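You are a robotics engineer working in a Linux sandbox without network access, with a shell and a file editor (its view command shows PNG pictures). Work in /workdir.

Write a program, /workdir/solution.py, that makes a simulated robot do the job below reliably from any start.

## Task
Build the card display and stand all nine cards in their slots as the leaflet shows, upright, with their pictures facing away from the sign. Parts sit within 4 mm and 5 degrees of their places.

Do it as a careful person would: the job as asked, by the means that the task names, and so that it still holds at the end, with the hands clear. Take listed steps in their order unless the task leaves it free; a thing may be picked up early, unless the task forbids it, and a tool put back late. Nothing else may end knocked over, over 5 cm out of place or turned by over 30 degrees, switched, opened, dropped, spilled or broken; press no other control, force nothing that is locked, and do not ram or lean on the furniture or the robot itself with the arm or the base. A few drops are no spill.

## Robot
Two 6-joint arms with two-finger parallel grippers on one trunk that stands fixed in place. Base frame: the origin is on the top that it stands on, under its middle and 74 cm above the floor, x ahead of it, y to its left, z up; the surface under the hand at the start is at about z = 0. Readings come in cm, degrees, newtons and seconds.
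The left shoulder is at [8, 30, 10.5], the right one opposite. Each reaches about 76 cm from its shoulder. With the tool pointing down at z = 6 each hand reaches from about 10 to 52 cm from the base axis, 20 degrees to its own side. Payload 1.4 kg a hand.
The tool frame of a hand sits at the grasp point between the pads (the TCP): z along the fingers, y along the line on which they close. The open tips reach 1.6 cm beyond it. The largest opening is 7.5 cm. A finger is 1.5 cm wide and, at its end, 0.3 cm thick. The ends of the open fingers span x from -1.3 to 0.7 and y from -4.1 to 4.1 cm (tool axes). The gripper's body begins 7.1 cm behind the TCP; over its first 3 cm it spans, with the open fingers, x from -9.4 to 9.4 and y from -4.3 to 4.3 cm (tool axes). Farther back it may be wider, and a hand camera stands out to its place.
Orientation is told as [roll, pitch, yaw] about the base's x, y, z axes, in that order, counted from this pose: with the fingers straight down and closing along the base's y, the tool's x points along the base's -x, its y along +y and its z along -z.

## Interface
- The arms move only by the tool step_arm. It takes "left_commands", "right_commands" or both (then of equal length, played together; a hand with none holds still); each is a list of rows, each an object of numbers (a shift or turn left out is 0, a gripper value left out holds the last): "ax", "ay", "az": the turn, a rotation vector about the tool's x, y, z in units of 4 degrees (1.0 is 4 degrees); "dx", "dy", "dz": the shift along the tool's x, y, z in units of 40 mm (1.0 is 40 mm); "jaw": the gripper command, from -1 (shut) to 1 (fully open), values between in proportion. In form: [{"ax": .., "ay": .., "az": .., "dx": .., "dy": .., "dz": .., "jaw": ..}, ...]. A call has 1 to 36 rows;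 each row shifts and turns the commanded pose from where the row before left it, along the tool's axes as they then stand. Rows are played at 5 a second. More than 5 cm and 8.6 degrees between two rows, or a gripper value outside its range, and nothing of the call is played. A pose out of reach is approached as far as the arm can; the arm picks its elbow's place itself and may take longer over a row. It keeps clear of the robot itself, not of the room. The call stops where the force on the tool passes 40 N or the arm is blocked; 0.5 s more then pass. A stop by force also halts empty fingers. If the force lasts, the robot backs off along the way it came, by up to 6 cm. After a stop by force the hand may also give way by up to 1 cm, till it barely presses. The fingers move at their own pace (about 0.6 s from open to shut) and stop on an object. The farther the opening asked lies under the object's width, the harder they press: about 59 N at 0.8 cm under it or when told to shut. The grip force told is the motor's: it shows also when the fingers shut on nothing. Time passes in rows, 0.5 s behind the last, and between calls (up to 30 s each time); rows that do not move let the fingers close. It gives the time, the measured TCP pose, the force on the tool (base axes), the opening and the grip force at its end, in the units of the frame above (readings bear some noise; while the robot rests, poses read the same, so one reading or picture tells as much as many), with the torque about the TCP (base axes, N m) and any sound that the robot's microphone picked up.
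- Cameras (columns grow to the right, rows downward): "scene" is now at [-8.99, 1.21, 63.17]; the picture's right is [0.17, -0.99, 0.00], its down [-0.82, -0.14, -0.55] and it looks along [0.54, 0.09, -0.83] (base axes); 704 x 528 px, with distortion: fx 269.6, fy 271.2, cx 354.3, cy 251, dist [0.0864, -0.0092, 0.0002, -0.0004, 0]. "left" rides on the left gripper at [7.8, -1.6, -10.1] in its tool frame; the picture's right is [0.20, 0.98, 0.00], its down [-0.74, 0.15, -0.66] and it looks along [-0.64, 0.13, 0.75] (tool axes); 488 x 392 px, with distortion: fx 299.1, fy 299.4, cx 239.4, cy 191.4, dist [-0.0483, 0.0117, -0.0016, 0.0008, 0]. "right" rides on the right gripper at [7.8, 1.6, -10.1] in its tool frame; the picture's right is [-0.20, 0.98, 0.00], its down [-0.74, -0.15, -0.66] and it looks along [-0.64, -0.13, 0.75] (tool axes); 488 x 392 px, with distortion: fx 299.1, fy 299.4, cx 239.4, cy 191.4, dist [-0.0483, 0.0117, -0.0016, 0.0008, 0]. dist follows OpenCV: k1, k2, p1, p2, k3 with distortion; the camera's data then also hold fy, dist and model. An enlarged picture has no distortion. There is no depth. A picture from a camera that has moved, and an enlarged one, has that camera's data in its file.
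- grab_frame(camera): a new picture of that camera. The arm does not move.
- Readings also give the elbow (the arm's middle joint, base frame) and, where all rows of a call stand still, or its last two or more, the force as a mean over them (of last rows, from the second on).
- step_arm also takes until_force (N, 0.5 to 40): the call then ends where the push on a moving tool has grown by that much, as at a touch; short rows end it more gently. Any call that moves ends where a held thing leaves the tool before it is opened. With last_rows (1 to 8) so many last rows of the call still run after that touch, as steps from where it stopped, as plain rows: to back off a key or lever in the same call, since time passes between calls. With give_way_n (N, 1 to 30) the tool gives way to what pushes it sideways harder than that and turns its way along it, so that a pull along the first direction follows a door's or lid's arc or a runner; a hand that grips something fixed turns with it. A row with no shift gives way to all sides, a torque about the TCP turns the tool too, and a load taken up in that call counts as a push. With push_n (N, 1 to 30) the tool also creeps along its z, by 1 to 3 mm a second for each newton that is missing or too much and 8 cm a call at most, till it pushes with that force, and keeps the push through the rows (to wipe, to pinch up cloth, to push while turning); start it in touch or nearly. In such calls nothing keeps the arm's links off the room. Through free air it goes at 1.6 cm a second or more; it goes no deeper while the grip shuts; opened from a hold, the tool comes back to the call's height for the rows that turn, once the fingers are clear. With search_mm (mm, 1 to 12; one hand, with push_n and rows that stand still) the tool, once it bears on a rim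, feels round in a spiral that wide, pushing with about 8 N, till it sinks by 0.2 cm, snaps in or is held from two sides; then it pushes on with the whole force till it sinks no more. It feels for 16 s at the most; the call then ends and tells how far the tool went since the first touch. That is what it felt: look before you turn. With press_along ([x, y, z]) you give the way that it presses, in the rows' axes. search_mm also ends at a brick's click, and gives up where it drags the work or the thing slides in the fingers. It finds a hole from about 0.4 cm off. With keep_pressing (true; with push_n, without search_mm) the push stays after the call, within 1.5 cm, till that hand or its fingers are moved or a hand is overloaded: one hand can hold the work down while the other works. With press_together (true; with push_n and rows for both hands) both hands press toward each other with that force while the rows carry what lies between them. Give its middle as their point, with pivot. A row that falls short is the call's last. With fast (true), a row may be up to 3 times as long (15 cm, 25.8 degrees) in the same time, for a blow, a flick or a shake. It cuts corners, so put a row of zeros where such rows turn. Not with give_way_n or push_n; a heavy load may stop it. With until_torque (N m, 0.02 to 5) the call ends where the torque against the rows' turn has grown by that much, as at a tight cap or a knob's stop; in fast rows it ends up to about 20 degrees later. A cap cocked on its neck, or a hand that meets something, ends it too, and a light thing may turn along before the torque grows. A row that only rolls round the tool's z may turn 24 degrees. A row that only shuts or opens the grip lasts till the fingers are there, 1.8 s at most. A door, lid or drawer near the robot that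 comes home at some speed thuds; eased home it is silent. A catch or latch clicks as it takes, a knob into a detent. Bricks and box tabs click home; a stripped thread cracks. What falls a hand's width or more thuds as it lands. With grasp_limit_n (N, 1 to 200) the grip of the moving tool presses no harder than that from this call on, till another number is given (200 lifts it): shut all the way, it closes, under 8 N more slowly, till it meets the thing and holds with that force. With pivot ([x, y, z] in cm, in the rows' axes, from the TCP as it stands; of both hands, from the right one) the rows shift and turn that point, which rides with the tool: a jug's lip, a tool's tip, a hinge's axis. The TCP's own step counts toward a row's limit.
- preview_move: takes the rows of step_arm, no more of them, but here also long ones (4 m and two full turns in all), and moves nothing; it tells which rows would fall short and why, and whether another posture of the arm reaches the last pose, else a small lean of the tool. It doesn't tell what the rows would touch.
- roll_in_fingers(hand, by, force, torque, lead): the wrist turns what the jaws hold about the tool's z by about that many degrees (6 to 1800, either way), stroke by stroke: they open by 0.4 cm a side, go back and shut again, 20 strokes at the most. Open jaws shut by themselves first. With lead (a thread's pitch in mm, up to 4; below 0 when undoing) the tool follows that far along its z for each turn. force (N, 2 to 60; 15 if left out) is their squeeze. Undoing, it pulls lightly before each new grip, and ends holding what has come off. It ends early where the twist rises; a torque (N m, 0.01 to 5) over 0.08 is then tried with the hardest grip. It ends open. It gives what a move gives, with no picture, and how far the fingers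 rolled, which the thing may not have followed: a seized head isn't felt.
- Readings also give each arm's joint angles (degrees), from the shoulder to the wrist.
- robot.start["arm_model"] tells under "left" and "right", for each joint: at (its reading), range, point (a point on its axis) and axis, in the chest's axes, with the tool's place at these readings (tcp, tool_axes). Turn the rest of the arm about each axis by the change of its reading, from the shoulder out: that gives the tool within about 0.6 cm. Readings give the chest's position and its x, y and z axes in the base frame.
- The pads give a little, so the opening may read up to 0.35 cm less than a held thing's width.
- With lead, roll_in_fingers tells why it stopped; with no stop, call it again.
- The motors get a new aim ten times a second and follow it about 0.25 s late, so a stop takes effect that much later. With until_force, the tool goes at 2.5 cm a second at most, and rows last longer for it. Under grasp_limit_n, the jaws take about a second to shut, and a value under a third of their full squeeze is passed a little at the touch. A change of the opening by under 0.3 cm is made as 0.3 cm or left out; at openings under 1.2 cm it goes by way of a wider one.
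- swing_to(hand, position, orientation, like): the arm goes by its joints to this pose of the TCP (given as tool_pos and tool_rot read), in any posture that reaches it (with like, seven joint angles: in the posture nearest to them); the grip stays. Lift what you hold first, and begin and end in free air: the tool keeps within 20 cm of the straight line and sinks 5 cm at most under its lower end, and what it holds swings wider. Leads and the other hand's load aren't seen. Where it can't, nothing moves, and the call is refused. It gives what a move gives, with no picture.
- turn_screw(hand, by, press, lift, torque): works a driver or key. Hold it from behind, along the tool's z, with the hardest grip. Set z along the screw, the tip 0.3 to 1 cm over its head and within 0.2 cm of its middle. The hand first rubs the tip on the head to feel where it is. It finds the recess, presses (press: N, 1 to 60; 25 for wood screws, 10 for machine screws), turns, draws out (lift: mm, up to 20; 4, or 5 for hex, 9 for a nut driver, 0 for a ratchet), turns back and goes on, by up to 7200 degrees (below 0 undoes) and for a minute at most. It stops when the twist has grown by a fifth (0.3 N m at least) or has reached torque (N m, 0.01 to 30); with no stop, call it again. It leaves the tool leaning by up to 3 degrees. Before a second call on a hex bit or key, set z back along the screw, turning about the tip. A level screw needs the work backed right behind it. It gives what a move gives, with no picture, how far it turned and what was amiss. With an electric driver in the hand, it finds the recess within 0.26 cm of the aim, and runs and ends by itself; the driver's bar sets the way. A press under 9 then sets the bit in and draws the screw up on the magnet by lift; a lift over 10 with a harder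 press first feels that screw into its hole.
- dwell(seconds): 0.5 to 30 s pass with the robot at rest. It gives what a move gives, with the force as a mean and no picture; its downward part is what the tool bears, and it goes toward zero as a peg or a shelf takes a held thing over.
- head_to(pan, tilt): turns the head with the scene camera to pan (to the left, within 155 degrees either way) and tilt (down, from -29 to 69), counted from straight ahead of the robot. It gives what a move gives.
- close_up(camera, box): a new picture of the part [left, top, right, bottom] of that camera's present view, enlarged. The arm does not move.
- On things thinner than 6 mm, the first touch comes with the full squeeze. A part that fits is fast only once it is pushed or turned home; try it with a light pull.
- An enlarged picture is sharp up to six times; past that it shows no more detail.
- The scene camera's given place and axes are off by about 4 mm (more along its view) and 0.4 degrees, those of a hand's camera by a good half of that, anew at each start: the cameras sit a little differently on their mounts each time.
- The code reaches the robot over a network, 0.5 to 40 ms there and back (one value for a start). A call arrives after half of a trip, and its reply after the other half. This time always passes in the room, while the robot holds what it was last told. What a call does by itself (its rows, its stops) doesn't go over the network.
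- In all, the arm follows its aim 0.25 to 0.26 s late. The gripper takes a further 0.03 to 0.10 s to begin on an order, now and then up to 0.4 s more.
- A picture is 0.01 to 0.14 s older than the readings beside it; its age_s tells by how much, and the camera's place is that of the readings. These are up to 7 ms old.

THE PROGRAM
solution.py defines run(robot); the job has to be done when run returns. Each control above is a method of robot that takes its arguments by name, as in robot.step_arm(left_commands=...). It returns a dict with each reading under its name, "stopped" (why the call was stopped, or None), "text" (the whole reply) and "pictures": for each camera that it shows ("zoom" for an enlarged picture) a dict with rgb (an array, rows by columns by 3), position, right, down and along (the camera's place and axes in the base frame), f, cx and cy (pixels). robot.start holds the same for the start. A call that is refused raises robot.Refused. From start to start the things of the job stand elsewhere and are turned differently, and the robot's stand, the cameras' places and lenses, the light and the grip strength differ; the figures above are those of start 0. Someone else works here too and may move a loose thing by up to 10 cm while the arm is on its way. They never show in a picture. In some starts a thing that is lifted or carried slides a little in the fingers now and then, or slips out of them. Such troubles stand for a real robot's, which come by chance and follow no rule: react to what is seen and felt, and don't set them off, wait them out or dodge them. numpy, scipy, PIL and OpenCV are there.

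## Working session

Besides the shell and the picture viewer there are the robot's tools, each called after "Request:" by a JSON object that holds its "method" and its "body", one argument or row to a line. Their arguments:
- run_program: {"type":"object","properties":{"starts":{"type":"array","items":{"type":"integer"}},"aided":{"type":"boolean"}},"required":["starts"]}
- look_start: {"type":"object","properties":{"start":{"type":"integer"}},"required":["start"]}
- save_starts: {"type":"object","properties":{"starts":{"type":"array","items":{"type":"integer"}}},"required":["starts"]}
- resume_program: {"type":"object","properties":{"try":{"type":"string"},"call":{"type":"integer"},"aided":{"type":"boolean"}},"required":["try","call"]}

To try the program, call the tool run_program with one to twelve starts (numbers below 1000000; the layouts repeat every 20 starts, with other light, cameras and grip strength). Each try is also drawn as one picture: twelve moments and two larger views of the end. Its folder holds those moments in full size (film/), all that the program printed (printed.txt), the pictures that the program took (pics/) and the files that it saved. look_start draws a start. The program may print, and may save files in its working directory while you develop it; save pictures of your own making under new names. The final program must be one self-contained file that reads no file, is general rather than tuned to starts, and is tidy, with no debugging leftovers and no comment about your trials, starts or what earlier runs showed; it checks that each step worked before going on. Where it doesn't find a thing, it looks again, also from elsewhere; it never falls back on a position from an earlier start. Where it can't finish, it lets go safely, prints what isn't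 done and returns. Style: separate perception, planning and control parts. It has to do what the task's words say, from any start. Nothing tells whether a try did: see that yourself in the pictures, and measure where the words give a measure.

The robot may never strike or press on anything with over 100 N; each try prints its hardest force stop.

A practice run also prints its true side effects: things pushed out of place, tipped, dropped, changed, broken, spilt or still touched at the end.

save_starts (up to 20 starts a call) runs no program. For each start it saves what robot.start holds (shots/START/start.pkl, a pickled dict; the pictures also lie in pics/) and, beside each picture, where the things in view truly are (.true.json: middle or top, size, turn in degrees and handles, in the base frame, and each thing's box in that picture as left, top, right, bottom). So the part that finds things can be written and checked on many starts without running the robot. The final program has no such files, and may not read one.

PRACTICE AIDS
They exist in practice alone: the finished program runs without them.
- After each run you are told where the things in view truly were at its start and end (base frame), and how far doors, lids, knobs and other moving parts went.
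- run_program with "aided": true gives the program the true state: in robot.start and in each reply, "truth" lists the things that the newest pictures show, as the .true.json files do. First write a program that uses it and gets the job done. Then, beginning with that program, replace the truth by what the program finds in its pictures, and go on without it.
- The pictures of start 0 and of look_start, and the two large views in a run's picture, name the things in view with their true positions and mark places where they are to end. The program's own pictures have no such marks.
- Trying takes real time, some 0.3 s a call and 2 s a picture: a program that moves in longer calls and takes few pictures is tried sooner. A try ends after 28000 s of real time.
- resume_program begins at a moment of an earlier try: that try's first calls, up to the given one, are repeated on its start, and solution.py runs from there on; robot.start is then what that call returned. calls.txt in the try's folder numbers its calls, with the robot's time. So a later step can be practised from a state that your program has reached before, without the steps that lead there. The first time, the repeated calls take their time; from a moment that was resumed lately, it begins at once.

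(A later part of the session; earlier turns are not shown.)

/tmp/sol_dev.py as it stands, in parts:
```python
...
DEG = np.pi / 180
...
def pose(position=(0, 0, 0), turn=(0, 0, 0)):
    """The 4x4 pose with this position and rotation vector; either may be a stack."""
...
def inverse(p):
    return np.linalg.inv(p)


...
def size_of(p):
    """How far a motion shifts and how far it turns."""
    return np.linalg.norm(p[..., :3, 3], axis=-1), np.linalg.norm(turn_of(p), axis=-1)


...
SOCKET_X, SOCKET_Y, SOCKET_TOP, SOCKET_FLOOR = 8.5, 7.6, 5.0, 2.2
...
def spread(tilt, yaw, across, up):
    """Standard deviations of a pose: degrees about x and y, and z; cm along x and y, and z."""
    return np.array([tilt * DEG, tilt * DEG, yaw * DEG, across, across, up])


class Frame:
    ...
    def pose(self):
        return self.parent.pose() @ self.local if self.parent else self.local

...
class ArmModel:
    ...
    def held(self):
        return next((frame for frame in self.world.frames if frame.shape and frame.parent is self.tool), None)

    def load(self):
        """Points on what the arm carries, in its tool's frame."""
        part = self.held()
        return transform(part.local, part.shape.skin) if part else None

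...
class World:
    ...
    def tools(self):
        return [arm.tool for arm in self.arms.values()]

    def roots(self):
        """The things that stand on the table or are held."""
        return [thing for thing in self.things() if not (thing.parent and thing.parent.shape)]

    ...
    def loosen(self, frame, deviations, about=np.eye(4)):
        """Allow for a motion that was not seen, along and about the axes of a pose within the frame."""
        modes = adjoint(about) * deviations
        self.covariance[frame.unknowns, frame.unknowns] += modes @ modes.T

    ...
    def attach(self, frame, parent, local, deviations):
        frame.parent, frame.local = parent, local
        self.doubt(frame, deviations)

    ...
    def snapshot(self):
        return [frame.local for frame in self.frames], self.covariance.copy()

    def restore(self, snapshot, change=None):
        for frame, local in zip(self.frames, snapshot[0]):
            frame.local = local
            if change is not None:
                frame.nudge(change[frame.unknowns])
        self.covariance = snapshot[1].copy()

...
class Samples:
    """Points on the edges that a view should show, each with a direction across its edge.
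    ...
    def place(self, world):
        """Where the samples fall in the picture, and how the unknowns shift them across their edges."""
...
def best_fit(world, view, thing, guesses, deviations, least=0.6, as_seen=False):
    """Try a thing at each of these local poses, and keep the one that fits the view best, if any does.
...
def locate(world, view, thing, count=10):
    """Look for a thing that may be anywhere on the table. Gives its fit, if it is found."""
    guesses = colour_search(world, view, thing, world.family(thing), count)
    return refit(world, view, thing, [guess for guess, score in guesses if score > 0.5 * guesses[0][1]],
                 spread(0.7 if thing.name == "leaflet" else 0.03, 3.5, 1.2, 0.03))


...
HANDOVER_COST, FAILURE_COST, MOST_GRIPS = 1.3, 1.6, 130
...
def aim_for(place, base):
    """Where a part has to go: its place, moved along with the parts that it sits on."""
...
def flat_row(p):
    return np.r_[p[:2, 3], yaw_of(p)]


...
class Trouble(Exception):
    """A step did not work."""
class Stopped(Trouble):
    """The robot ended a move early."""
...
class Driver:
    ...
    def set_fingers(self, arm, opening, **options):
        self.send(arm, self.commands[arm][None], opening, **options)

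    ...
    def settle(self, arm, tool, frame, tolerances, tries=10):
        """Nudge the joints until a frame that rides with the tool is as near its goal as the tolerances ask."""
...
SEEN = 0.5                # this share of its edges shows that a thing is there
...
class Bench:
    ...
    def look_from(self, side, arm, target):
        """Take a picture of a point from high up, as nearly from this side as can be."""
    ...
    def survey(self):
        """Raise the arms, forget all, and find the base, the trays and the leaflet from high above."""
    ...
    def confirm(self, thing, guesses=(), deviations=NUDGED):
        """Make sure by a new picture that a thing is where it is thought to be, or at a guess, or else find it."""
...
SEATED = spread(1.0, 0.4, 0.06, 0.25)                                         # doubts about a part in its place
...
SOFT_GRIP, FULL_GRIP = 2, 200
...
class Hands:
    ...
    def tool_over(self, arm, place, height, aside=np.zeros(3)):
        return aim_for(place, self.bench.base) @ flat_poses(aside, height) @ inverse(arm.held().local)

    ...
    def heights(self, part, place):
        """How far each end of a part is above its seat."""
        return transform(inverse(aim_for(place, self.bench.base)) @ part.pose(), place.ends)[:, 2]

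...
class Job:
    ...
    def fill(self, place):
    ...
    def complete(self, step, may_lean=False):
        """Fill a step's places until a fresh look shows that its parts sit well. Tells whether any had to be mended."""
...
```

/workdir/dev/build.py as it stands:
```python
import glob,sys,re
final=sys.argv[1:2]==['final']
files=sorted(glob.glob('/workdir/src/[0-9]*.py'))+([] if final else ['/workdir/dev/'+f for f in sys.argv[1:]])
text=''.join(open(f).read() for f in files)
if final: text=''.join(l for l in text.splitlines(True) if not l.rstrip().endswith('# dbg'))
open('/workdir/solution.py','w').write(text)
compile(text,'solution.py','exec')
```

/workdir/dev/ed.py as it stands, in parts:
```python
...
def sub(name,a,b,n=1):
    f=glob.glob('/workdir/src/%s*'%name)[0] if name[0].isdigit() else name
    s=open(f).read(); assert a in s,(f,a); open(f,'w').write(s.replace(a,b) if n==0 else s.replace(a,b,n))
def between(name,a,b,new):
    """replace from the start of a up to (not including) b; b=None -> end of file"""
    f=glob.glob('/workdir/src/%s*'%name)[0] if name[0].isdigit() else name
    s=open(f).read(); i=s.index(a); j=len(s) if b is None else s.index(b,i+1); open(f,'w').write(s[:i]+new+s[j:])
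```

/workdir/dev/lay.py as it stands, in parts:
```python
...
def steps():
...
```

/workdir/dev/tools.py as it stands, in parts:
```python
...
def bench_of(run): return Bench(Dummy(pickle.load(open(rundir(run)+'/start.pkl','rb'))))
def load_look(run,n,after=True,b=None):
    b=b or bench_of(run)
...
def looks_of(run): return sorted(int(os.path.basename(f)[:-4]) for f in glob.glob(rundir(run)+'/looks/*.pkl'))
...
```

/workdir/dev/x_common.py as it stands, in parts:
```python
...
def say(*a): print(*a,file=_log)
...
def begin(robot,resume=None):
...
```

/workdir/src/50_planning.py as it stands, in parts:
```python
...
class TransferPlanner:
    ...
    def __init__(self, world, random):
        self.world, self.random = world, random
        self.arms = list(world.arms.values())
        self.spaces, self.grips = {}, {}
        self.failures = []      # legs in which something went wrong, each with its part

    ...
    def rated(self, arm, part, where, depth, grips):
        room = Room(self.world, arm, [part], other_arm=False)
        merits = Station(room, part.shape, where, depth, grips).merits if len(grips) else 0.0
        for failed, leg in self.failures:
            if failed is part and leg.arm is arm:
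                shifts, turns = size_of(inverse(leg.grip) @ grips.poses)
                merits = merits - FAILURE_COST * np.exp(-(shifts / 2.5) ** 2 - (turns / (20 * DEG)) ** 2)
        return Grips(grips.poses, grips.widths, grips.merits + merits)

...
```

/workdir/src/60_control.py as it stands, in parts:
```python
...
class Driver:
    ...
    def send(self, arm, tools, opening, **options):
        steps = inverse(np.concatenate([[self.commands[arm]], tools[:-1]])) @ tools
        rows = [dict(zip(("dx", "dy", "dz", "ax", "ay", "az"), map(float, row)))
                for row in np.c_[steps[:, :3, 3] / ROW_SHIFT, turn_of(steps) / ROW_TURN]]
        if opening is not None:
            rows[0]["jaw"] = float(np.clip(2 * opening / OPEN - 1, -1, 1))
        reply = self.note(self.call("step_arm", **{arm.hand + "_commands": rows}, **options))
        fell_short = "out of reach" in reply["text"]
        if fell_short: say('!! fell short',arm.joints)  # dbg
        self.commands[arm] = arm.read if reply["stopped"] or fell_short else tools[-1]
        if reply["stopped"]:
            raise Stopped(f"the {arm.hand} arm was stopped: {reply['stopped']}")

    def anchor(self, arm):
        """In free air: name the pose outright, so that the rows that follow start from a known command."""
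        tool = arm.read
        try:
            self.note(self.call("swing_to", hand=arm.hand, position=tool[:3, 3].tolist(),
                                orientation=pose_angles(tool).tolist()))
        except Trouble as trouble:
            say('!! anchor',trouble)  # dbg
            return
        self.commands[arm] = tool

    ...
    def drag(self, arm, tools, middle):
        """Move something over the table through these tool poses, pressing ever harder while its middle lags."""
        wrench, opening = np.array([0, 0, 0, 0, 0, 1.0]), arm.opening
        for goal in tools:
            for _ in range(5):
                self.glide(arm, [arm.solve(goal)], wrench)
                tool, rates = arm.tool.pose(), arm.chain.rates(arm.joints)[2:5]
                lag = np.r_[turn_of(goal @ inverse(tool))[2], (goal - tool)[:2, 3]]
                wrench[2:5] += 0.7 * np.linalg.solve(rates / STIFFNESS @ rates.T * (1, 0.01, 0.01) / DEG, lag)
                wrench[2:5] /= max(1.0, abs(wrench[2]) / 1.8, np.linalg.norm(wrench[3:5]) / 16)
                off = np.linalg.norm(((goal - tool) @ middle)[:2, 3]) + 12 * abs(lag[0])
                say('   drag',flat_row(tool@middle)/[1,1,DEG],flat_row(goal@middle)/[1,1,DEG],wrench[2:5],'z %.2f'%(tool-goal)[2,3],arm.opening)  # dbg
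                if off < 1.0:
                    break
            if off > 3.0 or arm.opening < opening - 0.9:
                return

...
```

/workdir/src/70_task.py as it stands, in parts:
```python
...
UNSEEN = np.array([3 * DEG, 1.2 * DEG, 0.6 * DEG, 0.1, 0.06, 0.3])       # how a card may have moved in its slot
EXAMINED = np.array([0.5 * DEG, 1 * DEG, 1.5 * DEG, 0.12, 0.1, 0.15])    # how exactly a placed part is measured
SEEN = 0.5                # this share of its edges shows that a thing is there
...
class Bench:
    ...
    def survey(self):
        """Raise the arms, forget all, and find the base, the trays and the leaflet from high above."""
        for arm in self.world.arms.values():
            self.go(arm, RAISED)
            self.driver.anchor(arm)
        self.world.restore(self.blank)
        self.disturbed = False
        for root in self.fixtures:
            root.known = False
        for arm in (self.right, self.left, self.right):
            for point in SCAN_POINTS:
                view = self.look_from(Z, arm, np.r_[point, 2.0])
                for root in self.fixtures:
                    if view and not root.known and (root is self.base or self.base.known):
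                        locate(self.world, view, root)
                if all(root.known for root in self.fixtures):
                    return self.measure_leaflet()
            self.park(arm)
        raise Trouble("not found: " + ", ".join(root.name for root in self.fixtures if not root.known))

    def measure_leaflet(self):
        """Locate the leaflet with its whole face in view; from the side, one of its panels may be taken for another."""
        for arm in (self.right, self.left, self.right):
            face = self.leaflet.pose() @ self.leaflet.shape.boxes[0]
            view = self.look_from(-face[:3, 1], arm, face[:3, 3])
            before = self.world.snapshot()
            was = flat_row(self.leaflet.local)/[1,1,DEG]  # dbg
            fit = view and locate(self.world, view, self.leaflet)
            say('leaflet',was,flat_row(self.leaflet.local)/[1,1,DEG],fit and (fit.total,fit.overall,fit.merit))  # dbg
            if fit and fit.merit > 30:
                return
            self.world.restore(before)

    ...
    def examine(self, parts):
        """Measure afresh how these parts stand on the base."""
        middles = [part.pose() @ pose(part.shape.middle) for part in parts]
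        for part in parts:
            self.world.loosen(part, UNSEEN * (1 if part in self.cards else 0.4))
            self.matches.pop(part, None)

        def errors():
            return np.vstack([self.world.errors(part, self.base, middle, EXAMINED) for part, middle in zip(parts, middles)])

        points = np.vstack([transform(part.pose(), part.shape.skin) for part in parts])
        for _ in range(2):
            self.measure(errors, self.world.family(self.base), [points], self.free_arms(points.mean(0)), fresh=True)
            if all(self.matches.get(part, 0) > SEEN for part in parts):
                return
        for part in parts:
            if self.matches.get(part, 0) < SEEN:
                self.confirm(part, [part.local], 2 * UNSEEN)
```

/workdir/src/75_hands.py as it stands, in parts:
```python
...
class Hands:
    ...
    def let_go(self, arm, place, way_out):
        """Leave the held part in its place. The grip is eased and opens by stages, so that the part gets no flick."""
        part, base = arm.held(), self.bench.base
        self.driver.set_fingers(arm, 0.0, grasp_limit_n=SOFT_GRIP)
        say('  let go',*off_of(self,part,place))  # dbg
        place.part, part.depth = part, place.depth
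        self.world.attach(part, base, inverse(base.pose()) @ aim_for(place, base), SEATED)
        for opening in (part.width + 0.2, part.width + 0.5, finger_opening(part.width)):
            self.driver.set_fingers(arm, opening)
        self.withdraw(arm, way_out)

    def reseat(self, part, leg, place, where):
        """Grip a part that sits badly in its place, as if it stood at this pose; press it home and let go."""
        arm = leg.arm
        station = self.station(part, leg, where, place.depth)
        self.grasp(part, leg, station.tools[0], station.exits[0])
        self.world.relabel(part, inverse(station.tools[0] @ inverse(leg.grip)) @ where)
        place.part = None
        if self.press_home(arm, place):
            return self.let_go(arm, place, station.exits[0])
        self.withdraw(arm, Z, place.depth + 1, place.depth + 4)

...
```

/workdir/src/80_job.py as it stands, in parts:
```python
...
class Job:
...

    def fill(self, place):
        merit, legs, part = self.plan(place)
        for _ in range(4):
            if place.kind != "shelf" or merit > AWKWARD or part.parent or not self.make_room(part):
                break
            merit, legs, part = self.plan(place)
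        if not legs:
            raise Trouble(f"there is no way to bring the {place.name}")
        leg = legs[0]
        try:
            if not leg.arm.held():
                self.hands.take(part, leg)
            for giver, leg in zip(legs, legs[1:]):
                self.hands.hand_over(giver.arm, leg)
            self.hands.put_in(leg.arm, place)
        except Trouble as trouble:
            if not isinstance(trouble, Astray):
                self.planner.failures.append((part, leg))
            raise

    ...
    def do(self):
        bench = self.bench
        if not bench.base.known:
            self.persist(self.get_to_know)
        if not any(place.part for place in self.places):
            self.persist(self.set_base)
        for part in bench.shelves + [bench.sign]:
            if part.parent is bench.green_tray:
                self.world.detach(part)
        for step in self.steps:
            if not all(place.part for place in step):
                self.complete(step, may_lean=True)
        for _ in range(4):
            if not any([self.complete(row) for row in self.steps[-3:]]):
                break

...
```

```bash
cd /workdir/dev; cat > t96.py <<'E'
from tools import *
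run=sys.argv[1]; b=bench_of(run); ims=[]
for n in looks_of(run):
    if not int(sys.argv[2])<n<int(sys.argv[3]): continue
    b,arm,v=load_look(run,n,True,b); w=b.world
    sm=Samples(w,v,[b.leaflet],5.0)
    if len(sm.rows)>70:
        s0=w.snapshot(); was=flat_row(b.leaflet.local)
        f=best_fit(w,v,b.leaflet,[b.leaflet.local],spread(0.3,2,1,0.03),0.5)
        print(n,arm.hand,len(sm.rows),f and (round(f.overall,2),(flat_row(b.leaflet.local)-was)/[1,1,DEG]))
        w.restore(s0)
E
python3 t96.py 048_start70 30 560
```

```text
35 right 164 (np.float64(0.85), array([-0.02,  0.07, -0.16]))
42 left 113 (np.float64(0.99), array([0.16, 1.  , 0.21]))
49 left 71 (np.float64(0.99), array([0.12, 0.91, 0.41]))
53 left 91 (np.float64(0.63), array([0.3 , 0.64, 0.44]))
113 right 117 (np.float64(0.88), array([ 0.76, -0.17,  0.88]))
200 right 121 (np.float64(0.93), array([0.56, 0.05, 0.39]))
204 right 102 (np.float64(0.88), array([-0.96, -0.67, -4.48]))
222 right 99 None
223 left 83 (np.float64(0.95), array([0.38, 0.03, 0.08]))
313 left 76 (np.float64(1.0), array([0.3 , 0.11, 0.83]))
414 right 155 (np.float64(0.89), array([ 0.75, -0.43,  0.97]))
418 right 151 (np.float64(0.75), array([ 0.86, -0.6 ,  1.04]))
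429 right 128 (np.float64(0.91), array([ 0.58, -0.11,  0.81]))
439 right 74 (np.float64(0.92), array([ 0.58, -0.08,  0.74]))
490 left 71 (np.float64(0.9), array([0.22, 0.16, 0.34]))
513 left 115 (np.float64(0.69), array([ 0.46, -0.75,  0.66]))
```

```bash
cd /workdir; sed -n '1,/^class Fit/p' src/40_perception.py | sed -n '1,250p'; cat dev/ed.py
```

```text
# ======================================================================================
# Perception
# ======================================================================================

def spread(tilt, yaw, across, up):
    """Standard deviations of a pose: degrees about x and y, and z; cm along x and y, and z."""
    return np.array([tilt * DEG, tilt * DEG, yaw * DEG, across, across, up])


class Frame:
    """A pose relative to a parent, with six unknowns in the filter."""

    def __init__(self, world, name, parent, local, shape=None):
        self.name, self.parent, self.local, self.shape = name, parent, local, shape
        self.known = True
        self.depth = 0.0        # how deep a part stands in what holds it
        self.width = 0.0        # how thick it is where it was last gripped
        self.homes = []         # poses, each with its depth, into which it may fall back from the fingers
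        self.unknowns = slice(6 * len(world.frames), 6 * len(world.frames) + 6)
        world.frames.append(self)

    def pose(self):
        return self.parent.pose() @ self.local if self.parent else self.local

    def twists(self):
        """The world twist that each unknown gives to this frame."""
        return adjoint(self.pose())

    def nudge(self, change):
        self.local = self.local @ pose(change[3:], change[:3])

    def lineage(self):
        return [self] + (self.parent.lineage() if self.parent else [])


class Joints(Frame):
    """Six errors of an arm's joint readings. Several of these add up in one arm."""

    def __init__(self, world, name, parent, arm):
        super().__init__(world, name, parent, np.zeros(6))
        self.arm = arm

    def pose(self):
        return self.arm.true_tool(self.arm.joints)

    def twists(self):
        _, points, axes = self.arm.chain.links(self.arm.joints)
        return adjoint(self.arm.stand()) @ np.vstack([axes.T, np.cross(points, axes).T]) * DEG

    def nudge(self, change):
        self.local = self.local + change


class ArmModel:
    """Where an arm truly is, given its readings.

    These err by an angle in each joint and by a shift, such that they are about right at the start.
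    The mount's position holds that shift, and its turn how far the arm leans on its foot.
    """

    def __init__(self, world, start, hand):
        self.world, self.hand, self.chain = world, hand, Chain(start, hand)
        self.read, self.opening = read_pose(start[hand + "_tool_pos"], start[hand + "_tool_rot"]), OPEN
        self.given_camera = inverse(self.read) @ camera_pose(start["pictures"][hand])
        self.lens, self.balance = Lens(start["pictures"][hand]), np.ones(3)
        self.links = link_balls(np.sign(self.given_camera[1, 3]))
        self.mount = world.add(hand + " mount", None, pose(self.chain.foot), spread(0.6, 0.01, 3.0, 2.0))
        self.zeros = Joints(world, hand + " zeros", self.mount, self)
        self.tool = Joints(world, hand + " play", self.zeros, self)
        world.doubt(self.zeros, np.array([0.3, 0.5, 0.5, 3.5, 2.0, 3.0]))
        world.narrow(adjoint(inverse(self.read))[3:] @ world.twists(self.tool) / 0.2)
        world.doubt(self.tool, JOINT_PLAY)
        self.camera = world.add(hand + " camera", self.tool, self.given_camera, spread(0.2, 0.2, 0.17, 0.3))

    def posture(self, read):
        """The true joint angles at which the tool's pose reads so."""
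        return self.chain.solve(shifted(read, self.mount.local[:3, 3] - self.chain.foot)) + self.zeros.local + self.tool.local

    def reading(self, joints):
        return shifted(self.chain.tool(joints - self.zeros.local - self.tool.local), self.chain.foot - self.mount.local[:3, 3])

    @property
    def joints(self):
        return self.posture(self.read)

    def stand(self):
        result = self.mount.local.copy()
        result[:3, 3] = self.chain.foot - result[:3, :3] @ self.chain.foot
        return result

    def true_tool(self, joints):
        return self.stand() @ self.chain.tool(joints)

    def solve(self, tool):
        return self.chain.solve(inverse(self.stand()) @ tool)

    def slack(self, joints):
        """Degrees left to the nearest limit. The joints have limits, and so have their readings."""
        both = np.stack([joints, self.chain.solve(self.reading(joints))])
        low, high = np.array([TRUE_LOW, self.chain.low]), np.array([TRUE_HIGH, self.chain.high])
        both = np.moveaxis(both, 0, -2)
        left = np.minimum(both - low, high - both)
        bends = both[..., 2] * DEG - self.chain.forearm_rise
        left[..., 2] = np.minimum(left[..., 2], 65 * (np.cos(LEAST_BENDS) - np.cos(bends)))
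        return left.min((-2, -1))

    def held(self):
        return next((frame for frame in self.world.frames if frame.shape and frame.parent is self.tool), None)

    def load(self):
        """Points on what the arm carries, in its tool's frame."""
        part = self.held()
        return transform(part.local, part.shape.skin) if part else None

    def moved_to(self, read):
        """The part of the error that changes with posture is forgotten as the arm moves on."""
        way = np.abs(self.posture(read) - self.joints).max()
        self.read = read
        if way > 0.15:
            keep = 0.97 * np.exp(-way / 30)
            self.tool.local = self.tool.local * keep
            self.world.fade(self.tool, keep, JOINT_PLAY)

    def balls(self, joints, opening):
        """Balls (x, y, z, radius) in the world that cover the arm; the fingers' come last."""
        frames = self.chain.links(joints)[0]
        parts = self.links + [finger_balls(opening)]
        centres = np.concatenate([transform(self.stand() @ frame, part[:, :3])
                                  for frame, part in zip(frames + frames[-1:], parts)], -2)
        return centres, np.concatenate(parts)[:, 3]

    def finger_planes(self):
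        """The fingers and the plate behind them as convex solids in the tool frame."""
        solids = []
        for side in (-1, 1):
            corners = [(x, side * (self.opening / 2 + out), z) for z, *edges in FINGER_OUTLINE[::5]
                       for x in edges for out in (0, finger_thickness(z))]
            solids.append(np.unique(ConvexHull(corners).equations.round(6), axis=0))
        plate = [(x, y, z) for x in (-9.6, 1.5) for y in (-7, 7) for z in (-10, -6.4)]
        return solids + [np.unique(ConvexHull(plate).equations.round(6), axis=0)]


# The arms turn only over the table in front, keep their elbows about over their feet, and are never quite stretched.
LEAST_BENDS = np.array([12.7, 16.5]) * DEG      # of the elbow, truly and as read; near there slack is a matter of reach
TRUE_LOW, TRUE_HIGH = np.array([-40, -32, 26.5, -89.5, 1, -119]), np.array([105, 118, 175, 89.5, 179, 119])
JOINT_PLAY = np.array([0.06, 0.08, 0.1, 0.12, 0.12, 0.15])
MOST_FRAMES = 32


class World:
    """All frames, and one covariance over their unknowns."""

    def __init__(self, start):
        self.frames = []
        self.covariance = np.zeros((6 * MOST_FRAMES, 6 * MOST_FRAMES))
        self.arms = {hand: ArmModel(self, start, hand) for hand in ("left", "right")}

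    def add(self, name, parent, local, deviations, shape=None):
        frame = Frame(self, name, parent, local, shape)
        self.doubt(frame, deviations)
        return frame

    def things(self):
        return [frame for frame in self.frames if frame.shape and all(member.known for member in frame.lineage())]

    def tools(self):
        return [arm.tool for arm in self.arms.values()]

    def roots(self):
        """The things that stand on the table or are held."""
        return [thing for thing in self.things() if not (thing.parent and thing.parent.shape)]

    def family(self, root):
        return [frame for frame in self.frames if frame.shape and frame.known | (frame is root) and root in frame.lineage()]

    def doubt(self, frame, deviations):
        """Forget what was learnt about a frame."""
        self.fade(frame, 0.0, deviations)

    def fade(self, frame, keep, deviations):
        self.covariance[frame.unknowns] *= keep
        self.covariance[:, frame.unknowns] *= keep
        self.loosen(frame, deviations * np.sqrt(1 - keep * keep))

    def loosen(self, frame, deviations, about=np.eye(4)):
        """Allow for a motion that was not seen, along and about the axes of a pose within the frame."""
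        modes = adjoint(about) * deviations
        self.covariance[frame.unknowns, frame.unknowns] += modes @ modes.T

    def narrow(self, rows):
        """Take it as known that these errors are about zero, to within one."""
        cross = self.covariance @ rows.T
        self.covariance -= cross @ np.linalg.solve(np.eye(len(rows)) + rows @ cross, cross.T)

    def attach(self, frame, parent, local, deviations):
        frame.parent, frame.local = parent, local
        self.doubt(frame, deviations)

    def detach(self, frame):
        """From now on a frame no longer moves with its parent."""
        change = np.eye(len(self.covariance))
        change[frame.unknowns] = adjoint(inverse(frame.pose())) @ self.twists(frame)
        frame.parent, frame.local, self.covariance = None, frame.pose(), change @ self.covariance @ change.T

    def relabel(self, frame, turn):
        """Give a symmetric thing's frame another of its equal poses."""
        frame.local, change = frame.local @ turn, adjoint(inverse(turn))
        self.covariance[frame.unknowns] = change @ self.covariance[frame.unknowns]
        self.covariance[:, frame.unknowns] = self.covariance[:, frame.unknowns] @ change.T

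    def twists(self, frame):
        result = np.zeros((6, len(self.covariance)))
        for member in frame.lineage():
            result[:, member.unknowns] = member.twists()
        return result

    def errors(self, frame, reference, where, tolerances):
        """Rows that turn the unknowns into a frame's error relative to another, at a pose and in tolerances."""
        return adjoint(inverse(where)) @ (self.twists(frame) - self.twists(reference)) / tolerances[:, None]

    def doubt_of(self, errors):
        """The standard deviation of these errors in the worst direction."""
        return np.sqrt(np.linalg.eigvalsh(errors @ self.covariance @ errors.T)[-1])

    def shaky(self, thing):
        """Whether it is so open how a thing leans in what holds it that it is best fitted by itself."""
        first = thing.unknowns.start
        return thing not in self.roots() and self.covariance[first, first] > (1.5 * DEG) ** 2

    def snapshot(self):
        return [frame.local for frame in self.frames], self.covariance.copy()

    def restore(self, snapshot, change=None):
        for frame, local in zip(self.frames, snapshot[0]):
            frame.local = local
            if change is not None:
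                frame.nudge(change[frame.unknowns])
        self.covariance = snapshot[1].copy()

    def boxes(self, things):
        """The things' boxes, as world poses and half sizes."""
        return (np.concatenate([thing.pose() @ thing.shape.boxes for thing in things] + [np.zeros((0, 4, 4))]),
                np.concatenate([thing.shape.halves for thing in things] + [np.zeros((0, 3))]))


def camera_pose(picture):
    result = from_axes(*(np.array(picture[key], float) for key in ("right", "down", "along", "position")))
    return pose(result[:3, 3], turn_of(result))

import glob
def sub(name,a,b,n=1):
    f=glob.glob('/workdir/src/%s*'%name)[0] if name[0].isdigit() else name
    s=open(f).read(); assert a in s,(f,a); open(f,'w').write(s.replace(a,b) if n==0 else s.replace(a,b,n))
def between(name,a,b,new):
    """replace from the start of a up to (not including) b; b=None -> end of file"""
    f=glob.glob('/workdir/src/%s*'%name)[0] if name[0].isdigit() else name
    s=open(f).read(); i=s.index(a); j=len(s) if b is None else s.index(b,i+1); open(f,'w').write(s[:i]+new+s[j:])
```

```bash
cd /workdir/dev; cp -r ../src ../src_048; cat > e8.py <<'E'
from ed import *
# falling short ends the move
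between('60','        fell_short = "out of reach" in reply["text"]','    def anchor','''        reason = reply["stopped"] or ("a row was out of reach" if "out of reach" in reply["text"] else None)
        if reason: say('!! stopped',arm.joints,[l for l in reply['text'].split('\\n') if 'out of reach' in l])  # dbg
        self.commands[arm] = arm.read if reason else tools[-1]
        if reason:
            raise Stopped(f"the {arm.hand} arm was stopped: {reason}")

''')
# second look at the fixtures
sub('70','''                if all(root.known for root in self.fixtures):
                    return self.measure_leaflet()
''','''                if all(root.known for root in self.fixtures):
                    for root in self.fixtures[:3]:
                        self.double_check(root)
                    return self.measure_leaflet()
''')
sub('70','''    def measure_leaflet(self):''','''    def double_check(self, thing):
        """Locate a thing once more, with all of it in view; in a glimpse, one of its parts may be taken for another."""
        for arm in (self.right, self.left, self.right):
            view = self.look_from(Z, arm, thing.pose()[:3, 3])
            before, first = self.world.snapshot(), thing.pose()
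            fit = view and locate(self.world, view, thing)
            shift, turn = size_of(inverse(first) @ thing.pose())
            say('check',thing.name,fit and np.array([fit.total,fit.overall,fit.weakest,fit.merit]),'%.1f %.1f'%(shift,turn/DEG))  # dbg
            self.world.restore(before)
            if shift > 3.0 or turn > 10 * DEG:
                raise Trouble(f"the {thing.name} is not where it seemed to be")
            if fit:
                return

    def measure_leaflet(self):''')
# the sign sways
sub('70','''EXAMINED = ''','''SWAY = np.array([1.3 * DEG, 0, 0, 0, 0, 0])                              # how the posts may lean in their sockets
EXAMINED = ''')
sub('70','''            self.matches.pop(part, None)

        def errors():''','''            self.matches.pop(part, None)
        if self.sign in parts:
            for part in self.posts + [self.sign]:
                self.world.loosen(part, SWAY, pose((SOCKET_FLOOR - part.local[2, 3]) * Z))

        def errors():''')
sub('75','''        part, base = arm.held(), self.bench.base
        self.driver.set_fingers(arm, 0.0, grasp_limit_n=SOFT_GRIP)
''','''        part, base = arm.held(), self.bench.base
        if part is self.bench.sign:
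            self.centre(arm, place)
        self.driver.set_fingers(arm, 0.0, grasp_limit_n=SOFT_GRIP)
''')
sub('75','''    def reseat(self''','''    def centre(self, arm, place):
        """Bring the held sign right over the sockets; posts that are left leaning may stay so."""
        base = self.bench.base
        for support in place.supports:
            self.world.attach(support.part, base, support.local, SEATED)
        tool = self.tool_over(arm, place, self.heights(arm.held(), place).mean())
        self.driver.settle(arm, tool, aim_for(place, base), 0.6 * place.tolerances, 6)

    def reseat(self''')
sub('80','self.steps[-3:]]','self.steps[-3:] + [self.steps[-4]]]')
sub('80','[self.complete(row) for row in','[self.complete(step) for step in')
# failures
sub('80','''            if not isinstance(trouble, Astray):
                self.planner.failures.append((part, leg))
''','''            self.planner.failures.append((part, leg, 0.4 if isinstance(trouble, Astray) else 1.0))
''')
sub('80','self.planner.failures.append((part, leg))','self.planner.failures.append((part, leg, 1.0))')
sub('50','for failed, leg in self.failures','for failed, leg, blame in self.failures')
sub('50','merits - FAILURE_COST * np.exp','merits - blame * FAILURE_COST * np.exp')
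sub('50','# legs in which something went wrong, each with its part','# where something went wrong: the part, the leg, and how far the leg is to blame')
sub('80','''        for _ in range(5):
            try:''','''        for _ in range(7):
            try:''')
sub('80','''    def fill(self, place):
''','''    def fill(self, place):
        for part in self.world.roots():
            if part.shape.weight and not part.parent and self.bench.matches.get(part, 1) < SEEN:
                say('doubtful',part.name,self.bench.matches.get(part))  # dbg
                self.bench.confirm(part)
''')
sub('80','''        if not legs:
            raise''','''        if not legs:
            if part.parent not in self.world.tools():
                self.bench.confirm(part)
            raise''')
E
python3 e8.py; cat > x_survey.py <<'E'


def run(robot):
    b=begin(robot); j=b.job
    for k in range(3):
        try: b.survey(); print('ok',[np.round(flat_row(f.local)/[1,1,DEG]).tolist() for f in b.fixtures[:3]])
        except Trouble as t: print(t); say('TROUBLE',t)
E
python3 build.py x_common.py x_survey.py
```

```text
(no output)
```

Request:
{"method": "run_program", "body": {
  "starts": [72,76,77,78,79,80]
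}}

```text
start 72: the program ran to its end; ended at 166 s after 60 calls; force stops 0; side effects: none; picture: runs/049_start72/film.png
truly, at the start (base frame, cm): display base middle [46.7, -8.4, 2.5], turned 138.0 degrees; stepped side middle [23.1, 22.0, 6.2], turned 137.0 degrees; sign post middle [11.2, 8.7, 10.5], turned 137.0 degrees; stepped side middle [20.1, 24.8, 6.2], turned 137.0 degrees; sign post middle [11.3, 15.0, 10.5], turned 137.0 degrees; display sign middle [62.1, -22.9, 2.8], turned -136.0 degrees; card shelf middle [75.5, -36.7, 1.3], turned -136.0 degrees; red tree card middle [25.5, 15.0, 5.0], turned 137.0 degrees; blue star card middle [30.1, 7.0, 5.0], turned 137.0 degrees; yellow bauble card middle [18.1, 7.1, 5.0], turned 137.0 degrees; card shelf middle [70.9, -32.0, 1.3], turned -136.0 degrees; green heart card middle [37.5, 14.9, 5.0], turned 137.0 degrees; pink snowman card middle [29.2, 18.9, 5.0], turned 137.0 degrees; purple wreath card middle [33.8, 10.9, 5.0], turned 137.0 degrees; card shelf middle [66.3, -27.2, 1.3], turned -136.0 degrees; orange gift card middle [26.4, 3.0, 5.0], turned 137.0 degrees
truly, at the end (base frame, cm): display base middle [46.7, -8.4, 2.5], turned 138.0 degrees; stepped side middle [23.1, 22.0, 6.2], turned 137.0 degrees; sign post middle [11.2, 8.7, 10.5], turned 137.0 degrees; stepped side middle [20.1, 24.8, 6.2], turned 137.0 degrees; sign post middle [11.3, 15.0, 10.5], turned 137.0 degrees; display sign middle [62.1, -22.9, 2.8], turned -136.0 degrees; card shelf middle [75.5, -36.7, 1.3], turned -136.0 degrees; red tree card middle [25.5, 15.0, 5.0], turned 137.0 degrees; blue star card middle [30.1, 7.0, 5.0], turned 137.0 degrees; yellow bauble card middle [18.1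, 7.1, 5.0], turned 137.0 degrees; card shelf middle [70.9, -32.0, 1.3], turned -136.0 degrees; green heart card middle [37.5, 14.9, 5.0], turned 137.0 degrees; pink snowman card middle [29.2, 18.9, 5.0], turned 137.0 degrees; purple wreath card middle [33.8, 10.9, 5.0], turned 137.0 degrees; card shelf middle [66.3, -27.2, 1.3], turned -136.0 degrees; orange gift card middle [26.4, 3.0, 5.0], turned 137.0 degrees
ok [[47.0, -8.0, 138.0], [25.0, 15.0, 137.0], [71.0, -32.0, -136.0]]
ok [[47.0, -8.0, 138.0], [26.0, 15.0, 137.0], [71.0, -32.0, -136.0]]
ok [[47.0, -8.0, 138.0], [26.0, 15.0, 137.0], [71.0, -32.0, -136.0]]

start 76: the program ran to its end; ended at 178 s after 64 calls; force stops 0; side effects: none; picture: runs/049_start76/film.png
truly, at the start (base frame, cm): display base middle [41.9, -10.9, 2.5], turned 132.0 degrees; stepped side middle [22.6, 22.3, 6.2], turned 135.0 degrees; sign post middle [10.3, 9.4, 10.5], turned 135.0 degrees; stepped side middle [19.7, 25.1, 6.2], turned 135.0 degrees; sign post middle [10.5, 15.6, 10.5], turned 135.0 degrees; display sign middle [59.7, -22.9, 2.8], turned -133.0 degrees; card shelf middle [73.7, -36.0, 1.3], turned -133.0 degrees; red tree card middle [24.7, 15.1, 5.0], turned 135.0 degrees; blue star card middle [29.1, 7.0, 5.0], turned 135.0 degrees; yellow bauble card middle [17.1, 7.5, 5.0], turned 135.0 degrees; card shelf middle [68.8, -31.5, 1.3], turned -133.0 degrees; green heart card middle [36.7, 14.6, 5.0], turned 135.0 degrees; pink snowman card middle [28.6, 18.9, 5.0], turned 135.0 degrees; purple wreath card middle [32.9, 10.8, 5.0], turned 135.0 degrees; card shelf middle [64.0, -27.0, 1.3], turned -133.0 degrees; orange gift card middle [25.2, 3.2, 5.0], turned 135.0 degrees
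truly, at the end (base frame, cm): display base middle [41.9, -10.9, 2.5], turned 132.0 degrees; stepped side middle [22.6, 22.3, 6.2], turned 135.0 degrees; sign post middle [10.3, 9.4, 10.5], turned 135.0 degrees; stepped side middle [19.7, 25.1, 6.2], turned 135.0 degrees; sign post middle [10.5, 15.6, 10.5], turned 135.0 degrees; display sign middle [59.7, -22.9, 2.8], turned -133.0 degrees; card shelf middle [73.7, -36.0, 1.3], turned -133.0 degrees; red tree card middle [24.7, 15.1, 5.0], turned 135.0 degrees; blue star card middle [29.1, 7.0, 5.0], turned 135.0 degrees; yellow bauble card middle [17.1, 7.5, 5.0], turned 135.0 degrees; card shelf middle [68.8, -31.5, 1.3], turned -133.0 degrees; green heart card middle [36.7, 14.6, 5.0], turned 135.0 degrees; pink snowman card middle [28.6, 18.9, 5.0], turned 135.0 degrees; purple wreath card middle [32.9, 10.8, 5.0], turned 135.0 degrees; card shelf middle [64.0, -27.0, 1.3], turned -133.0 degrees; orange gift card middle [25.2, 3.2, 5.0], turned 135.0 degrees
ok [[42.0, -11.0, 131.0], [25.0, 15.0, 135.0], [69.0, -32.0, -133.0]]
ok [[42.0, -11.0, 131.0], [25.0, 15.0, 135.0], [69.0, -32.0, -133.0]]
ok [[42.0, -11.0, 132.0], [25.0, 15.0, 135.0], [69.0, -31.0, -133.0]]

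start 77: the program ran to its end; ended at 191 s after 70 calls; force stops 0; side effects: none; picture: runs/049_start77/film.png
truly, at the start (base frame, cm): display base middle [43.8, -11.6, 2.5], turned 134.0 degrees; stepped side middle [24.0, 21.7, 6.2], turned 132.0 degrees; sign post middle [11.1, 9.4, 10.5], turned 132.0 degrees; stepped side middle [21.3, 24.7, 6.2], turned 132.0 degrees; sign post middle [11.7, 15.6, 10.5], turned 132.0 degrees; display sign middle [59.5, -23.4, 2.8], turned -135.0 degrees; card shelf middle [73.1, -36.9, 1.3], turned -135.0 degrees; red tree card middle [25.8, 14.5, 5.0], turned 132.0 degrees; blue star card middle [29.8, 6.1, 5.0], turned 132.0 degrees; yellow bauble card middle [17.8, 7.2, 5.0], turned 132.0 degrees; card shelf middle [68.4, -32.3, 1.3], turned -135.0 degrees; green heart card middle [37.8, 13.4, 5.0], turned 132.0 degrees; pink snowman card middle [29.8, 18.1, 5.0], turned 132.0 degrees; purple wreath card middle [33.8, 9.8, 5.0], turned 132.0 degrees; card shelf middle [63.7, -27.6, 1.3], turned -135.0 degrees; orange gift card middle [25.8, 2.5, 5.0], turned 132.0 degrees
truly, at the end (base frame, cm): display base middle [43.8, -11.6, 2.5], turned 134.0 degrees; stepped side middle [24.0, 21.7, 6.2], turned 132.0 degrees; sign post middle [11.1, 9.4, 10.5], turned 132.0 degrees; stepped side middle [21.3, 24.7, 6.2], turned 132.0 degrees; sign post middle [11.7, 15.6, 10.5], turned 132.0 degrees; display sign middle [59.5, -23.4, 2.8], turned -135.0 degrees; card shelf middle [73.1, -36.9, 1.3], turned -135.0 degrees; red tree card middle [25.8, 14.5, 5.0], turned 132.0 degrees; blue star card middle [29.8, 6.1, 5.0], turned 132.0 degrees; yellow bauble card middle [17.8, 7.2, 5.0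], turned 132.0 degrees; card shelf middle [68.4, -32.3, 1.3], turned -135.0 degrees; green heart card middle [37.8, 13.4, 5.0], turned 132.0 degrees; pink snowman card middle [29.8, 18.1, 5.0], turned 132.0 degrees; purple wreath card middle [33.8, 9.8, 5.0], turned 132.0 degrees; card shelf middle [63.7, -27.6, 1.3], turned -135.0 degrees; orange gift card middle [25.8, 2.5, 5.0], turned 132.0 degrees
ok [[44.0, -11.0, 134.0], [26.0, 15.0, 132.0], [68.0, -32.0, -135.0]]
ok [[44.0, -12.0, 134.0], [26.0, 15.0, 132.0], [68.0, -32.0, -135.0]]
ok [[44.0, -12.0, 134.0], [26.0, 15.0, 132.0], [68.0, -32.0, -135.0]]

start 78: the program ran to its end; ended at 157 s after 58 calls; force stops 0; side effects: none; picture: runs/049_start78/film.png
truly, at the start (base frame, cm): display base middle [43.1, -11.7, 2.5], turned 133.0 degrees; stepped side middle [22.6, 22.3, 6.2], turned 135.0 degrees; stepped side middle [19.7, 25.1, 6.2], turned 135.0 degrees; sign post middle [10.5, 15.6, 10.5], turned 135.0 degrees; display sign middle [60.9, -24.8, 2.8], turned -134.0 degrees; card shelf middle [74.6, -38.3, 1.3], turned -134.0 degrees; red tree card middle [24.7, 15.1, 5.0], turned 135.0 degrees; blue star card middle [29.1, 7.0, 5.0], turned 135.0 degrees; yellow bauble card middle [17.1, 7.5, 5.0], turned 135.0 degrees; card shelf middle [69.9, -33.7, 1.3], turned -134.0 degrees; green heart card middle [36.7, 14.6, 5.0], turned 135.0 degrees; pink snowman card middle [28.6, 18.9, 5.0], turned 135.0 degrees; purple wreath card middle [32.9, 10.8, 5.0], turned 135.0 degrees; card shelf middle [65.2, -29.1, 1.3], turned -134.0 degrees; orange gift card middle [25.2, 3.2, 5.0], turned 135.0 degrees; teal snowflake card middle [20.9, 11.3, 5.0], turned 135.0 degrees
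truly, at the end (base frame, cm): display base middle [43.1, -11.7, 2.5], turned 133.0 degrees; stepped side middle [22.6, 22.3, 6.2], turned 135.0 degrees; sign post middle [10.3, 9.4, 10.5], turned 135.0 degrees; stepped side middle [19.7, 25.1, 6.2], turned 135.0 degrees; sign post middle [10.5, 15.6, 10.5], turned 135.0 degrees; display sign middle [60.9, -24.8, 2.8], turned -134.0 degrees; card shelf middle [74.6, -38.3, 1.3], turned -134.0 degrees; red tree card middle [24.7, 15.1, 5.0], turned 135.0 degrees; blue star card middle [29.1, 7.0, 5.0], turned 135.0 degrees; yellow bauble card middle [17.1, 7.5, 5.0], turned 135.0 degrees; card shelf middle [69.9, -33.7, 1.3], turned -134.0 degrees; green heart card middle [36.7, 14.6, 5.0], turned 135.0 degrees; pink snowman card middle [28.6, 18.9, 5.0], turned 135.0 degrees; purple wreath card middle [32.9, 10.8, 5.0], turned 135.0 degrees; card shelf middle [65.2, -29.1, 1.3], turned -134.0 degrees; orange gift card middle [25.2, 3.2, 5.0], turned 135.0 degrees
ok [[43.0, -11.0, 134.0], [24.0, 15.0, 136.0], [69.0, -33.0, -134.0]]
ok [[43.0, -11.0, 133.0], [25.0, 15.0, 135.0], [70.0, -33.0, -135.0]]
ok [[43.0, -12.0, 133.0], [25.0, 15.0, 135.0], [70.0, -34.0, -135.0]]

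start 79: the program ran to its end; ended at 173 s after 66 calls; force stops 0; side effects: none; picture: runs/049_start79/film.png
truly, at the start (base frame, cm): display base middle [46.3, -8.0, 2.5], turned 140.0 degrees; stepped side middle [22.6, 22.3, 6.2], turned 135.0 degrees; sign post middle [10.3, 9.4, 10.5], turned 135.0 degrees; stepped side middle [19.7, 25.1, 6.2], turned 135.0 degrees; sign post middle [10.5, 15.6, 10.5], turned 135.0 degrees; display sign middle [59.8, -23.7, 2.8], turned -135.0 degrees; card shelf middle [73.3, -37.3, 1.3], turned -135.0 degrees; red tree card middle [24.7, 15.1, 5.0], turned 135.0 degrees; blue star card middle [29.1, 7.0, 5.0], turned 135.0 degrees; yellow bauble card middle [17.1, 7.5, 5.0], turned 135.0 degrees; card shelf middle [68.7, -32.6, 1.3], turned -135.0 degrees; green heart card middle [36.7, 14.6, 5.0], turned 135.0 degrees; pink snowman card middle [28.6, 18.9, 5.0], turned 135.0 degrees; purple wreath card middle [32.9, 10.8, 5.0], turned 135.0 degrees; card shelf middle [64.0, -27.9, 1.3], turned -135.0 degrees; orange gift card middle [25.2, 3.2, 5.0], turned 135.0 degrees
truly, at the end (base frame, cm): display base middle [46.3, -8.0, 2.5], turned 140.0 degrees; stepped side middle [22.6, 22.3, 6.2], turned 135.0 degrees; sign post middle [10.3, 9.4, 10.5], turned 135.0 degrees; stepped side middle [19.7, 25.1, 6.2], turned 135.0 degrees; sign post middle [10.5, 15.6, 10.5], turned 135.0 degrees; display sign middle [59.8, -23.7, 2.8], turned -135.0 degrees; card shelf middle [73.3, -37.3, 1.3], turned -135.0 degrees; red tree card middle [24.7, 15.1, 5.0], turned 135.0 degrees; blue star card middle [29.1, 7.0, 5.0], turned 135.0 degrees; yellow bauble card middle [17.1, 7.5, 5.0],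 turned 135.0 degrees; card shelf middle [68.7, -32.6, 1.3], turned -135.0 degrees; green heart card middle [36.7, 14.6, 5.0], turned 135.0 degrees; pink snowman card middle [28.6, 18.9, 5.0], turned 135.0 degrees; purple wreath card middle [32.9, 10.8, 5.0], turned 135.0 degrees; card shelf middle [64.0, -27.9, 1.3], turned -135.0 degrees; orange gift card middle [25.2, 3.2, 5.0], turned 135.0 degrees
ok [[46.0, -8.0, 140.0], [25.0, 15.0, 135.0], [69.0, -33.0, -135.0]]
ok [[46.0, -8.0, 140.0], [25.0, 15.0, 135.0], [68.0, -33.0, -135.0]]
ok [[46.0, -8.0, 140.0], [25.0, 15.0, 135.0], [69.0, -33.0, -135.0]]

start 80: the program ran to its end; ended at 176 s after 63 calls; force stops 0; side effects: none; picture: runs/049_start80/film.png
truly, at the start (base frame, cm): display base middle [45.8, -7.0, 2.5], turned -123.0 degrees; stepped side middle [22.7, 22.2, 6.2], turned 135.0 degrees; sign post middle [10.5, 9.3, 10.5], turned 135.0 degrees; stepped side middle [19.9, 25.1, 6.2], turned 135.0 degrees; sign post middle [10.7, 15.6, 10.5], turned 135.0 degrees; display sign middle [61.2, -25.2, 2.8], turned -127.0 degrees; card shelf middle [76.5, -36.7, 1.3], turned -127.0 degrees; red tree card middle [24.9, 15.1, 5.0], turned 135.0 degrees; blue star card middle [29.3, 7.0, 5.0], turned 135.0 degrees; yellow bauble card middle [17.3, 7.4, 5.0], turned 135.0 degrees; card shelf middle [71.3, -32.8, 1.3], turned -127.0 degrees; green heart card middle [36.9, 14.7, 5.0], turned 135.0 degrees; pink snowman card middle [28.8, 18.9, 5.0], turned 135.0 degrees; purple wreath card middle [33.1, 10.8, 5.0], turned 135.0 degrees; card shelf middle [66.0, -28.8, 1.3], turned -127.0 degrees; orange gift card middle [25.5, 3.2, 5.0], turned 135.0 degrees
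truly, at the end (base frame, cm): display base middle [45.8, -7.0, 2.5], turned -123.0 degrees; stepped side middle [22.7, 22.2, 6.2], turned 135.0 degrees; sign post middle [10.5, 9.3, 10.5], turned 135.0 degrees; stepped side middle [19.9, 25.1, 6.2], turned 135.0 degrees; sign post middle [10.7, 15.6, 10.5], turned 135.0 degrees; display sign middle [61.2, -25.2, 2.8], turned -127.0 degrees; card shelf middle [76.5, -36.7, 1.3], turned -127.0 degrees; red tree card middle [24.9, 15.1, 5.0], turned 135.0 degrees; blue star card middle [29.3, 7.0, 5.0], turned 135.0 degrees; yellow bauble card middle [17.3, 7.4, 5.0], turned 135.0 degrees; card shelf middle [71.3, -32.8, 1.3], turned -127.0 degrees; green heart card middle [36.9, 14.7, 5.0], turned 135.0 degrees; pink snowman card middle [28.8, 18.9, 5.0], turned 135.0 degrees; purple wreath card middle [33.1, 10.8, 5.0], turned 135.0 degrees; card shelf middle [66.0, -28.8, 1.3], turned -127.0 degrees; orange gift card middle [25.5, 3.2, 5.0], turned 135.0 degrees
ok [[46.0, -7.0, -123.0], [25.0, 15.0, 135.0], [71.0, -33.0, -127.0]]
ok [[46.0, -7.0, -123.0], [25.0, 15.0, 135.0], [71.0, -33.0, -127.0]]
ok [[46.0, -7.0, -123.0], [25.0, 15.0, 135.0], [71.0, -33.0, -127.0]]
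```

```bash
cd /workdir; grep -hE "^check |TROUBLE" runs/049_start*/log.txt | cut -c1-90 | sort | awk '{printf "%s | ", $0; if (NR%2==0) print ""}'
```

```text
check base [161.8    0.94   0.88  78.83] 0.0 0.1 | check base [193.9    0.97   0.92 101.58] 0.0 0.0 | 
check base [195.1    0.97   0.93 102.1 ] 0.0 0.1 | check base [200.9    0.84   0.74  78.28] 0.0 0.0 | 
check base [204.8    0.96   0.9  105.31] 0.0 0.0 | check base [211.3    0.98   0.93 111.98] 0.0 0.0 | 
check base [212.     0.98   0.93 113.24] 0.0 0.0 | check base [214.9    0.96   0.9  109.79] 0.0 0.0 | 
check base [217.6    0.9    0.8   97.54] 0.0 0.0 | check base [218.3    0.9    0.75  98.25] 0.0 0.0 | 
check base [220.6    0.96   0.92 112.99] 0.0 0.0 | check base [223.2    0.9    0.81 100.78] 0.0 0.0 | 
check base [232.     0.98   0.94 122.27] 0.0 0.0 | check base [235.     0.97   0.92 122.04] 0.0 0.1 | 
check base [239.2    0.98   0.92 127.1 ] 0.0 0.0 | check base [245.8    0.98   0.93 129.38] 0.0 0.0 | 
check base [248.5    0.83   0.72  93.76] 0.0 0.1 | check base [255.     0.98   0.94 134.46] 0.0 0.0 | 
check green tray [481.     0.97   0.89 250.2 ] 0.0 0.0 | check green tray [483.     0.96   0.85 245.74] 0.0 0.1 | 
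check green tray [497.     0.88   0.82 214.56] 0.0 0.0 | check green tray [508.     0.91   0.83 232.72] 0.0 0.0 | 
check green tray [509.     0.98   0.9  268.71] 0.0 0.0 | check green tray [519.     0.94   0.83 254.21] 0.0 0.0 | 
check green tray [531.     0.9    0.81 240.9 ] 0.0 0.0 | check green tray [535.     0.9    0.77 238.98] 0.1 0.1 | 
check green tray [536.     0.93   0.83 258.33] 0.0 0.0 | check green tray [546.     0.95   0.85 270.67] 0.0 0.0 | 
check green tray [546.     0.98   0.9  287.94] 0.0 0.0 | check green tray [547.     0.92   0.85 258.19] 0.0 0.0 | 
check green tray [549.     0.95   0.85 272.67] 0.0 0.1 | check green tray [555.     0.86   0.8  228.03] 0.0 0.1 | 
check green tray [558.     0.93   0.85 270.01] 0.0 0.0 | check green tray [565.     0.94   0.86 276.36] 0.0 0.0 | 
check green tray [568.     0.92   0.84 266.76] 0.0 0.0 | check green tray [569.     0.97   0.91 293.33] 0.0 0.1 | 
check white tray [438.     0.67   0.61  98.25] 0.0 0.0 | check white tray [478.     0.76   0.65 149.81] 0.0 0.1 | 
check white tray [513.     0.73   0.67 144.18] 0.0 0.1 | check white tray [518.     0.76   0.67 159.96] 0.0 0.0 | 
check white tray [521.     0.74   0.66 152.71] 0.0 0.1 | check white tray [522.     0.78   0.71 172.83] 0.0 0.0 | 
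check white tray [523.     0.79   0.71 176.8 ] 0.0 0.0 | check white tray [526.     0.74   0.68 152.67] 0.0 0.1 | 
check white tray [529.     0.77   0.67 168.55] 0.0 0.1 | check white tray [530.     0.72   0.65 145.11] 0.0 0.0 | 
check white tray [531.     0.69   0.61 127.55] 0.0 0.1 | check white tray [534.     0.75   0.7  159.84] 0.0 0.1 | 
check white tray [534.     0.76   0.68 168.18] 0.0 0.0 | check white tray [557.     0.77   0.67 179.92] 0.0 0.0 | 
check white tray [575.     0.78   0.71 191.02] 0.0 0.0 | check white tray [585.     0.71   0.66 154.67] 0.0 0.0 | 
check white tray [587.     0.76   0.7  179.48] 0.0 0.0 | check white tray [616.     0.76   0.7  190.78] 0.0 0.0 | 
```

```bash
cd /workdir; f=$(ls shots/*/pics/*scene*.true.json | head -1); python3 -c "
import json;d=json.load(open('$f'));print(type(d), d.keys() if isinstance(d,dict) else len(d)); t=d if isinstance(d,list) else d[list(d)[0]]; print(t[0],t[1],t[5],t[-1],sep='\n'); print([x['name'] for x in t])"; grep -l truth dev/*.py
```

```text
<class 'dict'> dict_keys(['time_s', 'things'])
dev/lay.py
dev/x_b.py
dev/x_c.pyTraceback (most recent call last):
  File "<string>", line 2, in <module>
    import json;d=json.load(open('shots/0/pics/000_scene.true.json'));print(type(d), d.keys() if isinstance(d,dict) else len(d)); t=d if isinstance(d,list) else d[list(d)[0]]; print(t[0],t[1],t[5],t[-1],sep='\n'); print([x['name'] for x in t])
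                                                                                                                                                                                      ~^^^
TypeError: 'float' object is not subscriptable
```

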